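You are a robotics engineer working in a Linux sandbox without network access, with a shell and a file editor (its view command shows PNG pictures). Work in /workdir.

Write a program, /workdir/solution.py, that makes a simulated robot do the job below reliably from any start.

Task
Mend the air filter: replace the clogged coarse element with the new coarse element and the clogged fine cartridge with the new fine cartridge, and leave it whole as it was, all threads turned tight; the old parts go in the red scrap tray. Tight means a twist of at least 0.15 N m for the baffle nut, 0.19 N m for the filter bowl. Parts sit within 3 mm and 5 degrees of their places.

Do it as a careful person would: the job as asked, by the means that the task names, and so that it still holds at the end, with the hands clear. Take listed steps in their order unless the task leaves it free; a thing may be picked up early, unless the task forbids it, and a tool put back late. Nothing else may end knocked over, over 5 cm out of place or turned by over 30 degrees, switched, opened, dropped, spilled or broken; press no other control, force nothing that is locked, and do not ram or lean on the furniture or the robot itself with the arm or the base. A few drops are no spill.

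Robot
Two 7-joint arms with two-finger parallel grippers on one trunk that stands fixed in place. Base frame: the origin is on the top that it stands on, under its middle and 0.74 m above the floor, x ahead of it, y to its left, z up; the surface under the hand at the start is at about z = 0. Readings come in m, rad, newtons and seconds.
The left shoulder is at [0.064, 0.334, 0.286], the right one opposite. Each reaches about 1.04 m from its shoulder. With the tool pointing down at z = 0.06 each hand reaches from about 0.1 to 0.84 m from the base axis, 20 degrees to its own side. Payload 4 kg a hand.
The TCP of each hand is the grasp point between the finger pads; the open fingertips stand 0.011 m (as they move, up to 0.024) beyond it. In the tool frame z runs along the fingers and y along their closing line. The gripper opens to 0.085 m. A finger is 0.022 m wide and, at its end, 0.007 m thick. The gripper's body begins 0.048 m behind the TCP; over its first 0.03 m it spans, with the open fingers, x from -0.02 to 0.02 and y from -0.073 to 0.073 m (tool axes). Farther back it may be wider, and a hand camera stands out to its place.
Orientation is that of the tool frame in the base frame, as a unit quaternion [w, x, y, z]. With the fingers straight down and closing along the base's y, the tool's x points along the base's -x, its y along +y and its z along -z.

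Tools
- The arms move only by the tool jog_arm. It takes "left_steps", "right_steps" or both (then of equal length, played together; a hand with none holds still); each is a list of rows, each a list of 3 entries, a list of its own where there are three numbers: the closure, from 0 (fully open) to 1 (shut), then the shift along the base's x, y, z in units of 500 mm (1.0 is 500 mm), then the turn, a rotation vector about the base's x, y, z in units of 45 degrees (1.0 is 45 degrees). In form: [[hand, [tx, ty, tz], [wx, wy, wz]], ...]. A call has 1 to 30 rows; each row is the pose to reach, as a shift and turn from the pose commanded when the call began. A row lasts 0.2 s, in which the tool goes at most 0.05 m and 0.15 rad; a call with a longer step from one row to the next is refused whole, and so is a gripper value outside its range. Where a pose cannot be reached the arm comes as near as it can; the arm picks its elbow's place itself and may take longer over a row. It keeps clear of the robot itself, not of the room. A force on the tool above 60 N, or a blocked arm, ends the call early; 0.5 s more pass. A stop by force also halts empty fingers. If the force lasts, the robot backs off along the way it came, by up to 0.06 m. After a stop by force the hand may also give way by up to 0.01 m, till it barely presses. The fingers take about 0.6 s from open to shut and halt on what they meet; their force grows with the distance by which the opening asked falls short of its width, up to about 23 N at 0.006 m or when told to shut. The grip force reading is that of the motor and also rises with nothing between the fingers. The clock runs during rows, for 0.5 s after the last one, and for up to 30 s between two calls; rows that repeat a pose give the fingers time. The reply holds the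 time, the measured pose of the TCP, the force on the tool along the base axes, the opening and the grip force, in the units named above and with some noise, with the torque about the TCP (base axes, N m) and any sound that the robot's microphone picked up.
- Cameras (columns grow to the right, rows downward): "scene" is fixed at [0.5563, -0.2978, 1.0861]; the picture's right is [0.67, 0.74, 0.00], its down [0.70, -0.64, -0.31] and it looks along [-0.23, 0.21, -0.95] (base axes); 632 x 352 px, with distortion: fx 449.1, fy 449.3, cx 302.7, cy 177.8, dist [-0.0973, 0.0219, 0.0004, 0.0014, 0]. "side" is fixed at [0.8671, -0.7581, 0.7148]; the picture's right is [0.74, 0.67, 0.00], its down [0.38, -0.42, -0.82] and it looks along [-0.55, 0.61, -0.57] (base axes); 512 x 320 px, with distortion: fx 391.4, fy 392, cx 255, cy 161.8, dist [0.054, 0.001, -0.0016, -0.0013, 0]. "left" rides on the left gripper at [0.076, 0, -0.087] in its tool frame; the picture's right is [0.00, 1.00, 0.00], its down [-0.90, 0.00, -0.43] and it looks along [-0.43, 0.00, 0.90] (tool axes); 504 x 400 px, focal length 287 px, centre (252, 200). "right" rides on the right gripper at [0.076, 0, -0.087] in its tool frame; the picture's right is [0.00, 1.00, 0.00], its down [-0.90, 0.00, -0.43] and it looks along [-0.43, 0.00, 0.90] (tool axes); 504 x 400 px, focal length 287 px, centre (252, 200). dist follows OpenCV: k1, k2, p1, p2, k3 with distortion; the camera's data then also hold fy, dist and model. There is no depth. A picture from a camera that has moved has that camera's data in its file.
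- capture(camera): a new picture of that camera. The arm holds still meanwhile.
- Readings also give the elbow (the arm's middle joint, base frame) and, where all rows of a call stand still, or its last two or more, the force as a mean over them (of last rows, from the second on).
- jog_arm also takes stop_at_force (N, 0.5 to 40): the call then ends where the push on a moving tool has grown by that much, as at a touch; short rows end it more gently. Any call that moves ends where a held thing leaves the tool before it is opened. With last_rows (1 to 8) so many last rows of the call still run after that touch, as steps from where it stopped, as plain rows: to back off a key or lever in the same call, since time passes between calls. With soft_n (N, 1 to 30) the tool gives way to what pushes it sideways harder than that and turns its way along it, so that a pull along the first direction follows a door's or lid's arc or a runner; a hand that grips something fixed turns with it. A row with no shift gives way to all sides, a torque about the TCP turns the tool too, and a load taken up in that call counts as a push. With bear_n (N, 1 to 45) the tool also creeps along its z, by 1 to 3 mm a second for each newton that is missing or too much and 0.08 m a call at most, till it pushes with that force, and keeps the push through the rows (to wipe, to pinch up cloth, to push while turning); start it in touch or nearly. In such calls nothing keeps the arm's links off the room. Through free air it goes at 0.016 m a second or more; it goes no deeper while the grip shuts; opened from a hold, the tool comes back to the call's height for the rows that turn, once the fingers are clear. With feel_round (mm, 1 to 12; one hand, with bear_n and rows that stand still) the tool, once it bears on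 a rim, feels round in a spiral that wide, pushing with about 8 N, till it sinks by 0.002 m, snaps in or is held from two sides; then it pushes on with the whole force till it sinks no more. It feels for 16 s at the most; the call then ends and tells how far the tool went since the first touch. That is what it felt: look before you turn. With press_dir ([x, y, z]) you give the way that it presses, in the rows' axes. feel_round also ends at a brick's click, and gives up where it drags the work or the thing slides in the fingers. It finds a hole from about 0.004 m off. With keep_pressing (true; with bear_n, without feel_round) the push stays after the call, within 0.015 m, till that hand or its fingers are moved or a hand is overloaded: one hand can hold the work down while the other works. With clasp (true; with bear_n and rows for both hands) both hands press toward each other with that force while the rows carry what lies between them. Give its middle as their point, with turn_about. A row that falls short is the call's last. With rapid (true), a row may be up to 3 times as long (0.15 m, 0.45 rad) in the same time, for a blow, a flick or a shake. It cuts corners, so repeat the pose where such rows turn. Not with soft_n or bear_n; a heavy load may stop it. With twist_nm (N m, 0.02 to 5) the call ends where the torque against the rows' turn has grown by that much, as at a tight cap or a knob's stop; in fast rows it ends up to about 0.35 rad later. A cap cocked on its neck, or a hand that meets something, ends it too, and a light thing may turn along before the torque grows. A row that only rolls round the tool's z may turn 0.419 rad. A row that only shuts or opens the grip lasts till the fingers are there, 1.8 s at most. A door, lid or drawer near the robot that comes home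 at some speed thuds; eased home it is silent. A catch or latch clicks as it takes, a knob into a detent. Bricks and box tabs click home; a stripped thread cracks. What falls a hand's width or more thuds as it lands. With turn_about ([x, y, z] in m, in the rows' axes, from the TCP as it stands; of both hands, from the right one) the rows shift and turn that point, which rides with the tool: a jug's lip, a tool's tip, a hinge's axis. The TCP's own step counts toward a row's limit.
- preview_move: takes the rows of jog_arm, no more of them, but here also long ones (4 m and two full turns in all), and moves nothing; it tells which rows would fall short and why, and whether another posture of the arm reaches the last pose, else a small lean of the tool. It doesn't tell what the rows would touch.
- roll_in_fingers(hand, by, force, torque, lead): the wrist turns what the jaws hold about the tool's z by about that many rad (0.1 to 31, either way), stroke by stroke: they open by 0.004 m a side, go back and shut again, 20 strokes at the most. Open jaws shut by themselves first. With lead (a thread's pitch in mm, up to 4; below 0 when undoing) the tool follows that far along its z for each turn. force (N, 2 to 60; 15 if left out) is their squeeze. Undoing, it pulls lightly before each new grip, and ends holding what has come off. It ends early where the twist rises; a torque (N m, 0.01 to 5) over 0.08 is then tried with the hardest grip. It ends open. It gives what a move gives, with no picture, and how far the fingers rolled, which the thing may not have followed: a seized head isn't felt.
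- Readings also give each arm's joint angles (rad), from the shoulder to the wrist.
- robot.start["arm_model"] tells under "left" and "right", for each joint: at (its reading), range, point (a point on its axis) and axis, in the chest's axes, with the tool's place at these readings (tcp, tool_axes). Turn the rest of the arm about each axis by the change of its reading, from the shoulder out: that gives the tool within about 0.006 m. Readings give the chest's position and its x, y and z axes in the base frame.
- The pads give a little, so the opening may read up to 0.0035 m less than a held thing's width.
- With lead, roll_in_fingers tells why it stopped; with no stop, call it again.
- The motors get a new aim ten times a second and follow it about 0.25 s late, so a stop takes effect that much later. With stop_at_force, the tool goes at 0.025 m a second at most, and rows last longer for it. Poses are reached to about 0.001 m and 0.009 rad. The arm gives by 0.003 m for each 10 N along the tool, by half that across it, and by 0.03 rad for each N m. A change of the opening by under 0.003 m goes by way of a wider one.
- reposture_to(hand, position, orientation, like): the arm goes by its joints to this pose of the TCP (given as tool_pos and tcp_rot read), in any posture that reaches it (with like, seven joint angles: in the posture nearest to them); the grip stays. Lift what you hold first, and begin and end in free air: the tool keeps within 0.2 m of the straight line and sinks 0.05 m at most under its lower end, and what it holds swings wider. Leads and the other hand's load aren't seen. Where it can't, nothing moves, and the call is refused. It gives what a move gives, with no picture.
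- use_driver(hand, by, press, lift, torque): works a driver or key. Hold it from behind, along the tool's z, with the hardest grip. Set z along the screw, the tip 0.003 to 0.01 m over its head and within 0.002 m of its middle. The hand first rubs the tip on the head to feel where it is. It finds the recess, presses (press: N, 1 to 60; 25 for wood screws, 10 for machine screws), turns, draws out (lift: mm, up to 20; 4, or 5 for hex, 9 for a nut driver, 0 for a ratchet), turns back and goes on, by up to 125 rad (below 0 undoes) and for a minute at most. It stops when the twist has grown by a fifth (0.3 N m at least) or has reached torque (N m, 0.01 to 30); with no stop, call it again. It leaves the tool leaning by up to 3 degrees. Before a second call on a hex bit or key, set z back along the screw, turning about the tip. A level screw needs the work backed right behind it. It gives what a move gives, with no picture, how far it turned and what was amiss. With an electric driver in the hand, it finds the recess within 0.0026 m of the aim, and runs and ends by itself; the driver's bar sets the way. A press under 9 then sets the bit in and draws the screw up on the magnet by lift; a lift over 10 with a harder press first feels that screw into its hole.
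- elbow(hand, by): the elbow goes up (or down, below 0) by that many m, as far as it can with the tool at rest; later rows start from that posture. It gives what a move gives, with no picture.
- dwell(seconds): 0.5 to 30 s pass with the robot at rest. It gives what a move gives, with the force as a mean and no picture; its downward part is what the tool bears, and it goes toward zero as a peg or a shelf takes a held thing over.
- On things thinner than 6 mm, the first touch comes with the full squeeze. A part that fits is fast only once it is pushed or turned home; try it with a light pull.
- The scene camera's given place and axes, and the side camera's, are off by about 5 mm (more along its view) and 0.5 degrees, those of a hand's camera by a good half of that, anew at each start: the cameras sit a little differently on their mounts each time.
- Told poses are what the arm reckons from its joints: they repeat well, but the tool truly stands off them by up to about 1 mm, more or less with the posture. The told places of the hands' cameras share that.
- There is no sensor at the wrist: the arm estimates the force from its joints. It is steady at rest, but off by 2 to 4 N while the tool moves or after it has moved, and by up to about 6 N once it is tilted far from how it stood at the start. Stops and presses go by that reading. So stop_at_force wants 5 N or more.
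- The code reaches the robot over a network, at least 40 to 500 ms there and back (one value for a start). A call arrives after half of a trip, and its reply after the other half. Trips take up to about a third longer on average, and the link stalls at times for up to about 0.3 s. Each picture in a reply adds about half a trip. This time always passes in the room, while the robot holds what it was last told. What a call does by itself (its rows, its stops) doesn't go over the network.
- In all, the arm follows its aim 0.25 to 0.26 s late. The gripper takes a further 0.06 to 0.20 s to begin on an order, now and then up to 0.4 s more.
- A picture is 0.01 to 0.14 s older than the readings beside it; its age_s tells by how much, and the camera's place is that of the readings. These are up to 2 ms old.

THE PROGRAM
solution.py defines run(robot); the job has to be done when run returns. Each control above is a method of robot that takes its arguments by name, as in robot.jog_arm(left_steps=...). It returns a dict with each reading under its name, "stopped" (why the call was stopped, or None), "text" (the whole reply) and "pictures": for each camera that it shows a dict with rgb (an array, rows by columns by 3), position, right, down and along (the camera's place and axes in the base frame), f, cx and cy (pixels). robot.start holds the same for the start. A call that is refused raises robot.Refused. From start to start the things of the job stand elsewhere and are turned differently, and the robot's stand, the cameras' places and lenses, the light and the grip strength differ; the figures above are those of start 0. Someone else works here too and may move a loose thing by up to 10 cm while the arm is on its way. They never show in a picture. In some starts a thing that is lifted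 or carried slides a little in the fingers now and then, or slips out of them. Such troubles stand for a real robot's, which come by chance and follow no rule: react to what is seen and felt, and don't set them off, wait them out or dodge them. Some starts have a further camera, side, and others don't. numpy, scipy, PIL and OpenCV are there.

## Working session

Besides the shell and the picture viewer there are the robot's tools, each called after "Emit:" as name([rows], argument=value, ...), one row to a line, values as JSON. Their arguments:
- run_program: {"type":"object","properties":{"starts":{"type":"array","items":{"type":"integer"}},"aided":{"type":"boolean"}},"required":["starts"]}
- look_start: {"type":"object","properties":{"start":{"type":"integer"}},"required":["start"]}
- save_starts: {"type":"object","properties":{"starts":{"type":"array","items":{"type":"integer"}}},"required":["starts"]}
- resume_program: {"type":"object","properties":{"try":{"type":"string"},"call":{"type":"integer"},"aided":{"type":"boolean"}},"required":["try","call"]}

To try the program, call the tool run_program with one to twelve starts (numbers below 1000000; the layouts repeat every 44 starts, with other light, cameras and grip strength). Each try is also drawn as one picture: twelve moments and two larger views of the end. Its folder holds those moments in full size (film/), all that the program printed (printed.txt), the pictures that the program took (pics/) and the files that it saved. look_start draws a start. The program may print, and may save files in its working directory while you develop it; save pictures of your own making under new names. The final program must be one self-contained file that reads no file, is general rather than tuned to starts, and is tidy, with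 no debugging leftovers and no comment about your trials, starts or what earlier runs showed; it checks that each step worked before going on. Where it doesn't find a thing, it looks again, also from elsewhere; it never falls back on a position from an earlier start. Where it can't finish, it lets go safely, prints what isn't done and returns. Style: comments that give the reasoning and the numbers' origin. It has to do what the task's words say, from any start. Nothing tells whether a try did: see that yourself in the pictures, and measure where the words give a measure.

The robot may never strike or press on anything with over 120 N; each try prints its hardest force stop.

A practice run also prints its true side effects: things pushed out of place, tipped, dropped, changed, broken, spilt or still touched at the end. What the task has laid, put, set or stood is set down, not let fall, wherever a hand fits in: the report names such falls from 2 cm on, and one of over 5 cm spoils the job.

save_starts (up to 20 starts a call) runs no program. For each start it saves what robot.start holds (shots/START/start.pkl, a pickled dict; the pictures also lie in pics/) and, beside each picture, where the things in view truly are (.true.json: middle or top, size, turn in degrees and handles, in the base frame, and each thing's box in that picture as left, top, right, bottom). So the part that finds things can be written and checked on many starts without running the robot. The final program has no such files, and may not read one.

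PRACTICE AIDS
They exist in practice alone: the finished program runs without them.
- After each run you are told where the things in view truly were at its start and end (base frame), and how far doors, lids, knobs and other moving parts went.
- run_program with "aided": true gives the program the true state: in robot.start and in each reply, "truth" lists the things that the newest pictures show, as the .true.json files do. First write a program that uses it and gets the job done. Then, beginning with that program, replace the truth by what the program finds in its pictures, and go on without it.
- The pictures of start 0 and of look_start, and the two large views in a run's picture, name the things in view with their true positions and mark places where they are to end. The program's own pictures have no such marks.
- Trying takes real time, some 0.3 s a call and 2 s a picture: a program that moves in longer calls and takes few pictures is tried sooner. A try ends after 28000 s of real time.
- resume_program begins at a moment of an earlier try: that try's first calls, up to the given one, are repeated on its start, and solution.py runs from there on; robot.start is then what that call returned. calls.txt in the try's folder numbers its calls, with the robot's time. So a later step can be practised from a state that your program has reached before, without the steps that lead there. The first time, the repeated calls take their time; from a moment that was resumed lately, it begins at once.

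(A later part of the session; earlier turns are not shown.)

```bash
cd /workdir && cp -r src src_v6 && cat ed.py && cat mock.py | head -120 && for f in src/*.py; do awk -v f=${f:4:1} 'length>100{print f":"NR": "$0}' $f; done
```

```text
def sub(f,a,b,n=1):
    f='/workdir/src/'+{'a':'a_head','b':'b_vision','c':'c_motion','d':'d_room','e':'e_job'}[f]+'.py'
    s=open(f).read(); assert s.count(a)==n,(f,s.count(a),a); open(f,'w').write(s.replace(a,b))
import sys,time,traceback,os
os.environ['OMP_NUM_THREADS']='1';os.environ['OPENBLAS_NUM_THREADS']='1'
import numpy as np, cam, core
from core import *
class Refused(Exception): pass
class Mock:
    Refused=Refused
    def __init__(s,i):
        s.start=cam.start(i); s.i=i; s.T=cam.truth(i); s.o,s.u,s.v=cam.frame(i)
        s.ch={h:Chain(s.start,h) for h in('left','right')}
        s.q={h:np.array(s.start[h+'_joint angles']) for h in s.ch}
        s.aim={h:[x[0] for x in s.ch[h].forward(s.q[h])[:2]] for h in s.ch}
        s.op={h:0.085 for h in s.ch}; s.held={h:None for h in s.ch}; s.t=0; s.n=0; s.log=[]; s.maxq3=0; s.repost=0; s.falls=[]; s.grips=0
        C,F=s.o-0.052*s.u,s.o+0.052*s.u
        def P(kind,xy,st,on): return dict(kind=kind,foot=at_height(xy,kind.seat if on else 0),st=st,on=on,rise=0.,axis=UP.copy())
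        s.P={"coarse filter's bowl":P(BOWL,C,C,1),"fine filter's bowl":P(BOWL,F,F,1),'baffle nut':P(NUT,C,C,1),'clogged element':P(ELEMENT,C,C,1),'clogged cartridge':P(CARTRIDGE,F,F,1),
             'new element':P(ELEMENT,s.T['new coarse element']['centre'],C,0),'new cartridge':P(CARTRIDGE,s.T['new fine cartridge']['centre'],F,0)}
        s.tray=np.r_[s.T['red scrap tray']['centre'][:2],np.arctan2(s.u[1],s.u[0])] if 'red scrap tray' in s.T else np.r_[(s.o+0.26*s.u)[:2],np.arctan2(s.u[1],s.u[0])]
    def reply(s,stopped=None):
        r=dict(stopped=stopped,text='',t=s.t); s.n+=1
        for h in s.ch:
            p,R=(x[0] for x in s.ch[h].forward(s.q[h])[:2])
            r[h+'_tool_pos']=p.tolist(); r[h+'_tcp_rot']=np.roll(Rotation.from_matrix(R).as_quat(),1).tolist(); r[h+'_joint angles']=s.q[h].tolist(); r[h+'_opening']=s.op[h]; r[h+'_contact_force']=[0,0,0]
        return r
    def ik(s,h,pos,rot):
        q=s.q[h].copy(); ch=s.ch[h]
        for _ in range(30):
            t,R,pts,ax=(x[0] for x in ch.forward(q))
            e=np.r_[pos-t,rotation_vector(rot@R.T)]
            if np.abs(e).max()<2e-5: break
            J=np.hstack([np.cross(ax,t-pts),ax]).T
            d=J.T@np.linalg.solve(J@J.T+1e-5*np.eye(6),e); q+=d/max(1,np.abs(d).max()/0.1)
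            q=np.clip(q,ch.low,ch.high)
        s.q[h]=q; s.maxq3=max(s.maxq3,abs(q[2]))
    def pose(s,h): return [x[0] for x in s.ch[h].forward(s.q[h])[:2]]
    def grip(s,h,c):
        want=0.085*(1-c); p,R=s.pose(h)
        if s.held[h]:
            if want>s.op[h]:
                P=s.held[h][0]; s.held[h]=None; k=P['kind']; a=P['axis']; mid=P['foot']+a*k.height/2
                if mid[2]<0.06:
                    st=abs(a[2])>0.7; a=np.sign(1 if k.reversible else a[2])*UP if st else unit(at_height(a,0)); z=s.floor(mid)+(k.height/2 if st else k.radius)
                    s.falls.append(mid[2]-z); P['axis']=a; P['foot']=at_height(mid,z)-a*k.height/2
            else: return
        for n,P in s.P.items():
            k=P['kind']; tip=p+0.017*R[:,2]; d=tip-P['foot']; al=d@P['axis']; w=k.height if abs(P['axis']@R[:,1])>0.7 else k.width
            if np.linalg.norm(d-al*P['axis'])<0.014 and 0<al<k.height+0.004 and want<w<s.op[h]+0.001:
                s.held[h]=(P,(P['foot']-p)@R,P['axis']@R); s.op[h]=w; s.grips+=1; return
        s.op[h]=want
    def floor(s,f): return 0.004 if (np.abs(((f-at_height(s.tray,0))@spin(s.tray[2]))[:2])<TRAY[:2]).all() else 0
    def support(s,P):
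        f=P['foot']; k=P['kind']; a=P['axis']
        if np.linalg.norm((f-P['st'])[:2])<0.01: return k.seat+k.travel+max(0,-a[2])*k.height
        return s.floor(f)+max(0,-a[2])*k.height+k.radius*np.sqrt(max(0,1-a[2]**2))
    def jog_arm(s,left_steps=None,right_steps=None,stop_at_force=None,twist_nm=None,bear_n=None,feel_round=None):
        h='left' if left_steps else 'right'; rows=left_steps or right_steps
        if not 1<=len(rows)<=30: raise Refused('rows %d'%len(rows))
        p0,R0=s.aim[h]; lp,lR=p0,R0; tg=[]
        for c,t,w in rows:
            p,R=p0+0.5*np.array(t),rotation(np.array(w)*np.pi/4)@R0; rv=rotation_vector(R@lR.T)
            roll=np.linalg.norm(np.cross(rv,R[:,2]))<0.01
            if np.linalg.norm(p-lp)>0.05 or np.linalg.norm(rv)>(0.419 if roll else 0.15) or not 0<=c<=1: raise Refused('step too long %.3f %.3f'%(np.linalg.norm(p-lp),np.linalg.norm(rv)))
            tg.append((c,p,R)); lp,lR=p,R
        s.t+=0.8
        for c,p,R in tg:
            cp,cR=s.pose(h); s.t+=max(0.2,np.linalg.norm(p-cp)/0.025 if stop_at_force else 0); stop=None; o=s.op[h]
            H=s.held[h]
            if H:
                P=H[0]; k=P['kind']; turn=rotation_vector(R@cR.T)[2]; foot=p+R@H[1]
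                if k.pitch and np.linalg.norm((foot-P['st'])[:2])<0.01 and not P['on'] and P['foot'][2]<k.seat+k.travel+0.0005 and turn<-0.01: P['on']=1; P['rise']=k.travel
                if k.pitch and P['on']:
                    P['rise']+=turn*k.pitch/TURN
                    if P['rise']<0:
                        P['rise']=0
                        if twist_nm: stop='the torque grew by the amount asked'
                    if P['rise']>k.travel: P['on']=0
                    p=at_height(p,k.seat+P['rise']-(R@H[1])[2])
                else:
                    P['foot']=foot; P['axis']=R@H[2]; z=s.support(P)
                    if foot[2]<z:
                        p=p+(z-foot[2])*UP
                        if stop_at_force: stop='the force on the tool changed by as much as was asked'
                P['foot']=p+R@H[1]
            s.ik(h,p,R); s.grip(h,c); s.t+=abs(s.op[h]-o)*12
            s.log.append((h,s.q['left'].copy(),s.q['right'].copy()))
            if stop: s.aim[h]=s.pose(h); return s.reply(stop)
        s.aim[h]=[p,R] if np.linalg.norm(s.pose(h)[0]-tg[-1][1])<0.0001 else list(tg[-1][1:])
        return s.reply()
    def reposture_to(s,hand,position,orientation,like):
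        s.q[hand]=np.array(like); s.aim[hand]=s.pose(hand); s.t+=5; s.repost+=1
        if s.held[hand]: p,R=s.aim[hand]; s.held[hand][0]['foot']=p+R@s.held[hand][1]; s.held[hand][0]['axis']=R@s.held[hand][2]
        return s.reply()
    def roll_in_fingers(s,hand,by,force,torque):
        s.grip(hand,1); P=s.held[hand][0]; P['rise']-=by*P['kind'].pitch/TURN; s.t+=16; s.grip(hand,0.3); t=P['rise']<=0; P['rise']=max(P['rise'],0); s.aim[hand]=s.pose(hand)
        return s.reply('the twist at the wrist rose to the torque asked for' if t else None)
    def dwell(s,seconds): s.t+=seconds; return s.reply()
    def capture(s,camera): s.t+=0.5; return dict(pictures={camera:s.start['pictures'][camera]})
Room.note_clutter=lambda *a: None
class MJob(Job):
    live=False
    def view(s,c,p):
        if not s.live: s.V=getattr(s,'V',{}); s.V[c]=super().view(c,p)
        return s.V[c]
    def prepare(s):
        s.survey(); s.live=True; m=s.robot; r=s.room
        s.seen=(r.tray is not None,r.new_element.place,r.new_cartridge.place,r.leaflet is not None,round(float(r.bin_score),2),r.extent.round(2).tolist())
        s.perr=np.r_[1000*(r.plate[:2]-m.o[:2]),np.degrees((r.plate[2]-np.arctan2(m.u[1],m.u[0])+np.pi)%TURN-np.pi)].round()
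        r.set_plate(np.r_[m.o[:2],np.arctan2(m.u[1],m.u[0])])
        s.choose_arms(); s.approach(s.at_filter(r.coarse_bowl,1)); s.spot_tray(0)
        for p in (r.new_element,r.new_cartridge): s.spot_part(p,0)
    def spot_tray(s,v):
        if not s.live: return super().spot_tray(v)
        s.room.tray=s.robot.tray.copy(); return True
    def look_around(s,reach,skip=None): return s
    def shows(s,p): return True
    def look(s,c): s.robot.t+=0.5; return s.V['scene']
    def check_tray(s,v): pass
    def spot_part(s,part,v,near=0):
        if not s.live: return super().spot_part(part,v,near)
        part.foot=s.robot.P[part.name]['foot'].copy(); part.axis=s.robot.P[part.name]['axis'].copy(); part.sure=True
a:96:         by_plug = self.lying and (pos + PINCH * rot[:, 2] - self.foot) @ self.axis > PLUG_GRIP - 0.01
b:21:         self.sight = np.full(self.logs.shape[:2], 9, np.float32)    # how far till the robot hides it
b:198:         spill = np.minimum(*(view.read(view.colours[colour], placed(poses, ring)) for ring in outside))
b:226:     poses = np.column_stack([placed(plate, offsets * [1, 1, 0])[0, :, :2], offsets[:, 2] + plate[2]])
b:227:     found = [climb(score, pose, (0.015, 0.015, 0.07)) for pose in poses[np.argsort(-score(poses))[:5]]]
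b:233:     """Points of the bench's top that a picture shows. Specks and the dark blue sign are left out."""
b:289:         inner, outer = (outline(view, *pose_of(pose[None]), piece, grow) for grow in (-band, 2 * band))
b:290:         value = (ramp(view.sees(inner).mean(), 0.2, 0.5) * ramp(view.read(foreign, inner).mean(), 0.5, 0.1)
b:306:         # A lying part is found by the piece and then swung round it; its other end may be propped up.
b:307:         pose = best(start + grid(around, around, [kind.radius], headings[:48:4], [0]), [piece], band,
b:318:     """A filter's axis, from the black drain plug on its bowl. None if that does not show near centre."""
b:321:         inner, outer = (view.read(view.light, outline(view, feet, 0 * feet + UP, BOWL.shape[1], grow))
c:48: TUCKED = np.array([-0.35, 0, 2.05, 0, 1.44])    # joints 2 to 6 of an arm that can swing past the mast
c:183:         own = gaps([rod(*item) for item in column(self.chain)], centres[:, hand], radii[hand]).min(axis=1)
c:212:             # An aim that is out of reach is given up by the robot; one that meets resistance is kept.
c:271:         """Goes by the joints, in short hops: on a long one the robot may take a detour of its own."""
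c:281:         by the joints if the elbow has strayed already, is to swing wide or passes close to something.
d:54:         return (np.abs(self.local(self.leaflet, points)[:, :2] - (0, 0.1)) < (0.2, 0.08)).all(axis=1)
d:59:         return np.dstack([x, y, np.full_like(x, height)]) @ spin(self.plate[2]).T + at_height(self.plate, 0)
d:87:         """The brass ports and the leaflet's drawings look like parts; a part may show against them."""
d:111:             self.extent = np.array([np.minimum(self.extent[0], low), np.maximum(self.extent[1], high)])
d:115:         """Notes what a close view shows to be other than bench, within a hand's width of a point."""
d:117:         self.bare &= ~(near & (view.read((1 - view.colours["bench"]) * view.open, self.cells) > 0.8))
d:130:         # The bench stands in a corner: walls run behind the leaflet and beyond the fine filter's end.
d:135:             solids += [block(self.leaflet, LEAFLET * (0, 0.5, 0.5), (LEAFLET[0], 0.002, 0.153), 0.012,
d:200:         return self.room.solids(skip) + [rod(*item) for arm in self.arms for item in column(arm.chain)]
d:228:         """An upright reach at which the hand can roll by one of the turns, the larger the better."""
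d:235:             worst = np.max([np.roll(cost, -step) for step in range(min(steps, 0), max(steps, 0) + 1)],
d:327:         """The level shift, if any, after which a load can be lifted without catching on anything."""
d:332:         room = gaps(self.furniture(), way[:, :, None] + balls[:, :3] @ arm.rot.T + arm.pos, balls[:, 3])
d:359:             reaches += [Reach(arm, pos[k], rot[k], lift, opening, postures[k], cost[k] + costs[which[k]])
d:364:         """The reach that puts a held part in the tray: standing, else a little aslant, else lying."""
d:386:         space = np.min([gaps(solids, cells + height * UP, 0) for height in (0.01, 0.06, 0.13)], axis=0)
d:428:             # A part that is hemmed in is better moved first than grasped aslant with no room to spare.
d:447:             foot, axis = self.room.landing(part.kind, reach.pos + reach.rot @ hold[0], reach.rot @ hold[1])
d:448:             if len(fresh) < 24 and not any(np.linalg.norm(foot - laid.foot) < 0.1 and axis @ laid.axis > 0.8
d:452:                 grasps = [grasp for grasp in self.any_grasps(tried[-1], taker) if grasp[0].cost < 3.5]
d:455:         return next(iter(fresh or options or self.placings(arm, part, hold, spots[arm], [np.pi])), None)
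d:460:         spots = {arm: self.handy_spots(part, arm, taker) for arm in {reach.arm for reach, _ in grasps}}
d:486:             rod(at_height(point, 0.45), at_height((shoulder + at_height(point, 0)) / 2, 0.65), 0.06))]
d:492:         pos = at_height(chain.points[0], 0) + out[:, None] * spin(bearing)[:, :, 0] + np.outer(height, UP)
d:501:                 + (ramp(gaps(self.work_zone(self.other(arm)), centres, radii), 0.1, -0.1) ** 2).sum(axis=1)
d:507:             cost += 6 * (arm.clearance(way, arm.on_hand(), solids)[0].reshape(8, -1).min(axis=0) < 0)
d:513:         bearing, out, yaw = grid(np.arange(16) * TURN / 16, (0.27, 0.4, 0.55), np.arange(6) * TURN / 6).T
d:527:                                                np.arange(8) * TURN / 8, (0.16, 0.25), (0, 0.5, -0.5)).T
d:529:         pos = at_height(part.middle, 0) + out[:, None] * spin(bearing)[:, :, 0] + np.outer(height, UP)
d:539:         effort[useful] += 4 * ramp(gaps(self.furniture((part,)), rays, 0).min(axis=0), 0.015, -0.005)
d:544:             reaches += [Reach(arm, pos[useful[k]], rot[useful[k]], 0.0, arm.opening, postures[k], cost[k])
e:106:                 seeds = [last] + [seed for seed in seeds if 0.012 < np.linalg.norm((seed - last)[:2]) < 0.14]
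e:107:             fits += find_part(view, part, piece, [at_height(seed, room.floor(seed)) for seed in seeds[:16]])
e:157:         interest = room.on_bench(cells) / (1 + (np.linalg.norm((cells - around)[:, :2], axis=1) / 0.2) ** 2)
e:237:         near = np.linalg.norm(arm.pos - reach.above) + 0.1 * np.linalg.norm(arm.rot - reach.rot) < 0.03
e:330:         self.set_down(arm, lambda: self.planner.aside(arm, part, arm.hold, taker or part.station.arm))
e:363:                 self.put_aside(self.fetch(other, lambda *job: (shifting(*job), True), other.station.arm))
e:410:             costs[arm, bowl.station] = (reach.cost if reach else 99) + 2 * ramp(out, 0.3, 0.22) + out
e:512:         """Lowers a held part onto its stud, spigot or neck, and feels round if it sits on the rim."""
e:525:         """Makes the first stroke, slowly and with a light push, and tells if the thread has taken."""
e:544:         arm.regrip(part, reach.pos + max(part.rise, 0) * UP, arm.roll_to(spin(reach.turn / 2) @ reach.rot))
e:560:             stopped = arm.send(arm.rolling(pos, arm.aim[1], reach.turn, max(lead, -max(part.rise, 0))),
e:602:         """Puts a part on the filter and turns it tight. What a setback left there comes off first."""
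e:680:             print("Both inserts are replaced, all threads are tight, the old parts are in the tray.")
```

```bash
cd /workdir && sed -n 120,160p mock.py; grep -n "linalg.norm" src/*.py | grep ":2\]" ; cat dev_log.py; (time timeout 560 python mock.py '[0,1,2,16]' > mock_before.txt 2>&1); cat mock_before.txt | cut -c1-250
```

```text
        part.foot=s.robot.P[part.name]['foot'].copy(); part.axis=s.robot.P[part.name]['axis'].copy(); part.sure=True
        if part.kind.reversible and part.axis[2]<-0.5: part.turn_over()
        part.place="tray" if s.room.in_tray(part.middle) else "bench"; return True
    def attempt(s,step,*a):
        t=s.robot.t; c=time.process_time(); ok=super().attempt(step,*a); s.times=getattr(s,'times',[])+[(round(s.robot.t-t),round(time.process_time()-c))]; return ok
if __name__=='__main__':
    for i in eval(sys.argv[1]):
        m=Mock(i); j=MJob(m); c=time.process_time()
        try: j.run()
        except Exception: traceback.print_exc()
        print('==',i,'t %.0f calls %d cpu %.0f q3 %.2f rep %d'%(m.t,m.n,time.process_time()-c,m.maxq3,m.repost),[x.arm and x.arm.side for x in (j.room.coarse,j.room.fine)],getattr(j,'perr',0),getattr(j,'seen',0),getattr(j,'times',0) if len(sys.argv)>2 else '',flush=True)
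src/d_room.py:69:            points = points[np.linalg.norm((points - middle)[:, :2], axis=1) > radius]
src/d_room.py:116:        near = np.linalg.norm((self.cells - point)[:, :2], axis=1) < 0.05
src/d_room.py:391:            out = np.linalg.norm((cells - arm.chain.points[0])[:, :2], axis=1)
src/e_job.py:106:                seeds = [last] + [seed for seed in seeds if 0.012 < np.linalg.norm((seed - last)[:2]) < 0.14]
src/e_job.py:119:                moved = np.linalg.norm((fit.anchors - part.anchors)[:, :2], axis=1).min()
src/e_job.py:157:        interest = room.on_bench(cells) / (1 + (np.linalg.norm((cells - around)[:, :2], axis=1) / 0.2) ** 2)
src/e_job.py:180:                elif part.upright and np.linalg.norm((part.foot - part.station.centre)[:2]) < 0.012:
src/e_job.py:293:                    and np.linalg.norm((part.foot - reach.pos)[:2]) < 0.2):
src/e_job.py:358:        away = {other: np.linalg.norm((other.middle - part.middle)[:2])
src/e_job.py:409:            out = np.linalg.norm((bowl.foot - arm.chain.points[0])[:2])
src/e_job.py:586:            np.linalg.norm((self.room.tray - arm.chain.points[0])[:2]) - 0.45))
src/e_job.py:624:                if np.linalg.norm((part.foot - part.station.centre)[:2]) < 0.01:


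# ---- DEV
import time as _time, traceback as _tb, sys as _sys
class Spy:
    def __init__(s, robot):
        s._r = robot; s.start = robot.start; s.Refused = robot.Refused; s.f = open('log.txt', 'w'); s.n = 0; s.t = robot.start['t']; s.truth = {}; s.cpu=_time.process_time(); s.q={h:robot.start[h+'_joint angles'] for h in ('left','right')}
        s.keep(robot.start)
    def keep(s, r):
        for t in r.get('truth', []) or []:
            if 'centre' in t: s.truth[t['name']] = t
    def log(s, *a): print(*a, file=s.f, flush=True)
    def __getattr__(s, name):
        def f(**k):
            s.n += 1; cpu=_time.process_time()-s.cpu
            who = []; fr = _sys._getframe(1)
            while fr and len(who) < 9:
                if fr.f_code.co_name not in ('call', 'send', 'follow', 'attempt', 'run', '<module>', '<genexpr>'): who.append(fr.f_code.co_name)
                if fr.f_code.co_name=='attempt': break
                fr = fr.f_back
            t0 = s.t; q0 = s.q.get(k.get('hand'))
            try: r = getattr(s._r, name)(**k)
            except Exception as e: s.log(s.n, 'REFUSED', name, e); raise
            s.keep(r); s.t = r.get('t', s.t)
            h = k.get('hand') or ('left' if 'left_steps' in k else 'right' if 'right_steps' in k else None)
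            out = '%3d %6.1f %s' % (s.n, s.t, '<'.join(who[:4]))
            if cpu>1.5: out+=' cpu%.0f'%cpu
            if h:
                R = Rotation.from_quat(np.roll(r[h + '_tcp_rot'], -1)).as_matrix(); q = r[h + '_joint angles']
                out += ' %s%s p(%.4f %.4f %.4f) y%.2f tl%.3f o%.4f F(%.0f %.0f %.0f) T%.2f q3 %.2f q7 %.2f' % (h[0], '' if name == 'jog_arm' else ':' + name[:4], *r[h + '_tool_pos'], np.arctan2(-R[1, 0], -R[0, 0]), np.arccos(min(1, -R[2, 2])), r[h + '_opening'], *r[h + '_contact_force'], r[h + '_wrist_torque'][2], q[2], q[6])
                if name=='jog_arm': out+=' n%d'%len(k[h+'_steps'])
                if name=='reposture_to': out+=' dq %.2f %.2f dt %.1f off %.2f'%(np.abs(np.array(q)-q0)[:6].max(),abs(q[6]-q0[6]),s.t-t0-cpu,np.abs(np.array(q)-k['like']).max())
                s.q[h]=q
            else: out += ' %s %s' % (name, k)
            if r.get('stopped'): out += ' STOP ' + r['stopped'][:70]
            for w in ('short', 'sound', 'felt', 'sank'):
                if w in r.get('text', ''):
                    i = r['text'].find(w); out += ' TXT ' + r['text'][max(0, i - 50):i + 90].replace('\n', ' '); break
            s.log(out); s.cpu=_time.process_time(); return r
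        return f
NAMES = {'new element': 'new coarse element', 'new cartridge': 'new fine cartridge', 'clogged element': 'clogged coarse element', 'clogged cartridge': 'clogged fine cartridge', 'baffle nut': 'baffle nut'}
class LJob(Job):
    def spot_part(s, part, views, near=0.0):
        ok = super().spot_part(part, views, near); t = s.robot.truth.get(NAMES.get(part.name))
        s.robot.log('   SPOT', part.name, ok, ok and part.middle.round(4), ok and part.axis.round(2), 'err', ok and t and (1000 * (part.middle - t['centre'])).round(1))
        return ok
    def map_room(s, views):
        super().map_room(views); r = s.room
        s.robot.log('   ROOM plate', r.plate.round(4), 'coarse', r.coarse.centre.round(4), 'tray', r.tray, 'leaf', r.leaflet, 'bin', r.bin, r.bin_score, r.extent.round(2).tolist())
    def attempt(s, step, *a):
        s.robot.log('STEP', step.__name__, [p.name for p in a]); return super().attempt(step, *a)
    def recover(s):
        s.robot.log('RECOVER'); return super().recover()
_init = Setback.__init__
def run(robot):
    spy = Spy(robot)
    def init(self, *a): _init(self, *a); spy.log('SETBACK', *a)
    Setback.__init__ = init
    LJob(spy).run(); print('t', round(spy.t), 'calls', spy.n)
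Both inserts are replaced, all threads are tight, the old parts are in the tray.
== 0 t 812 calls 251 cpu 13 q3 1.15 rep 22 ['right', 'right'] [ 1. 11.  0.] (True, 'bench', 'bench', True, 0.51, [[-0.6, -0.33], [0.6, 0.53]]) 
Both inserts are replaced, all threads are tight, the old parts are in the tray.
== 1 t 924 calls 285 cpu 15 q3 0.74 rep 40 ['left', 'left'] [ 2.  9. -0.] (True, 'bench', 'bench', True, 0.62, [[-0.6, -0.32], [0.61, 0.53]]) 
Both inserts are replaced, all threads are tight, the old parts are in the tray.
== 2 t 821 calls 253 cpu 11 q3 0.74 rep 23 ['right', 'right'] [3. 1. 0.] (True, 'bench', 'bench', True, 0.65, [[-0.6, -0.32], [0.6, 0.53]]) 
Both inserts are replaced, all threads are tight, the old parts are in the tray.
== 16 t 921 calls 300 cpu 12 q3 0.88 rep 20 ['left', 'left'] [ 1.  4. -1.] (True, 'bench', 'bench', True, 0.62, [[-0.61, -0.31], [0.6, 0.53]]) 
real	0m51.922s
user	0m49.624s
sys	0m1.625s
```

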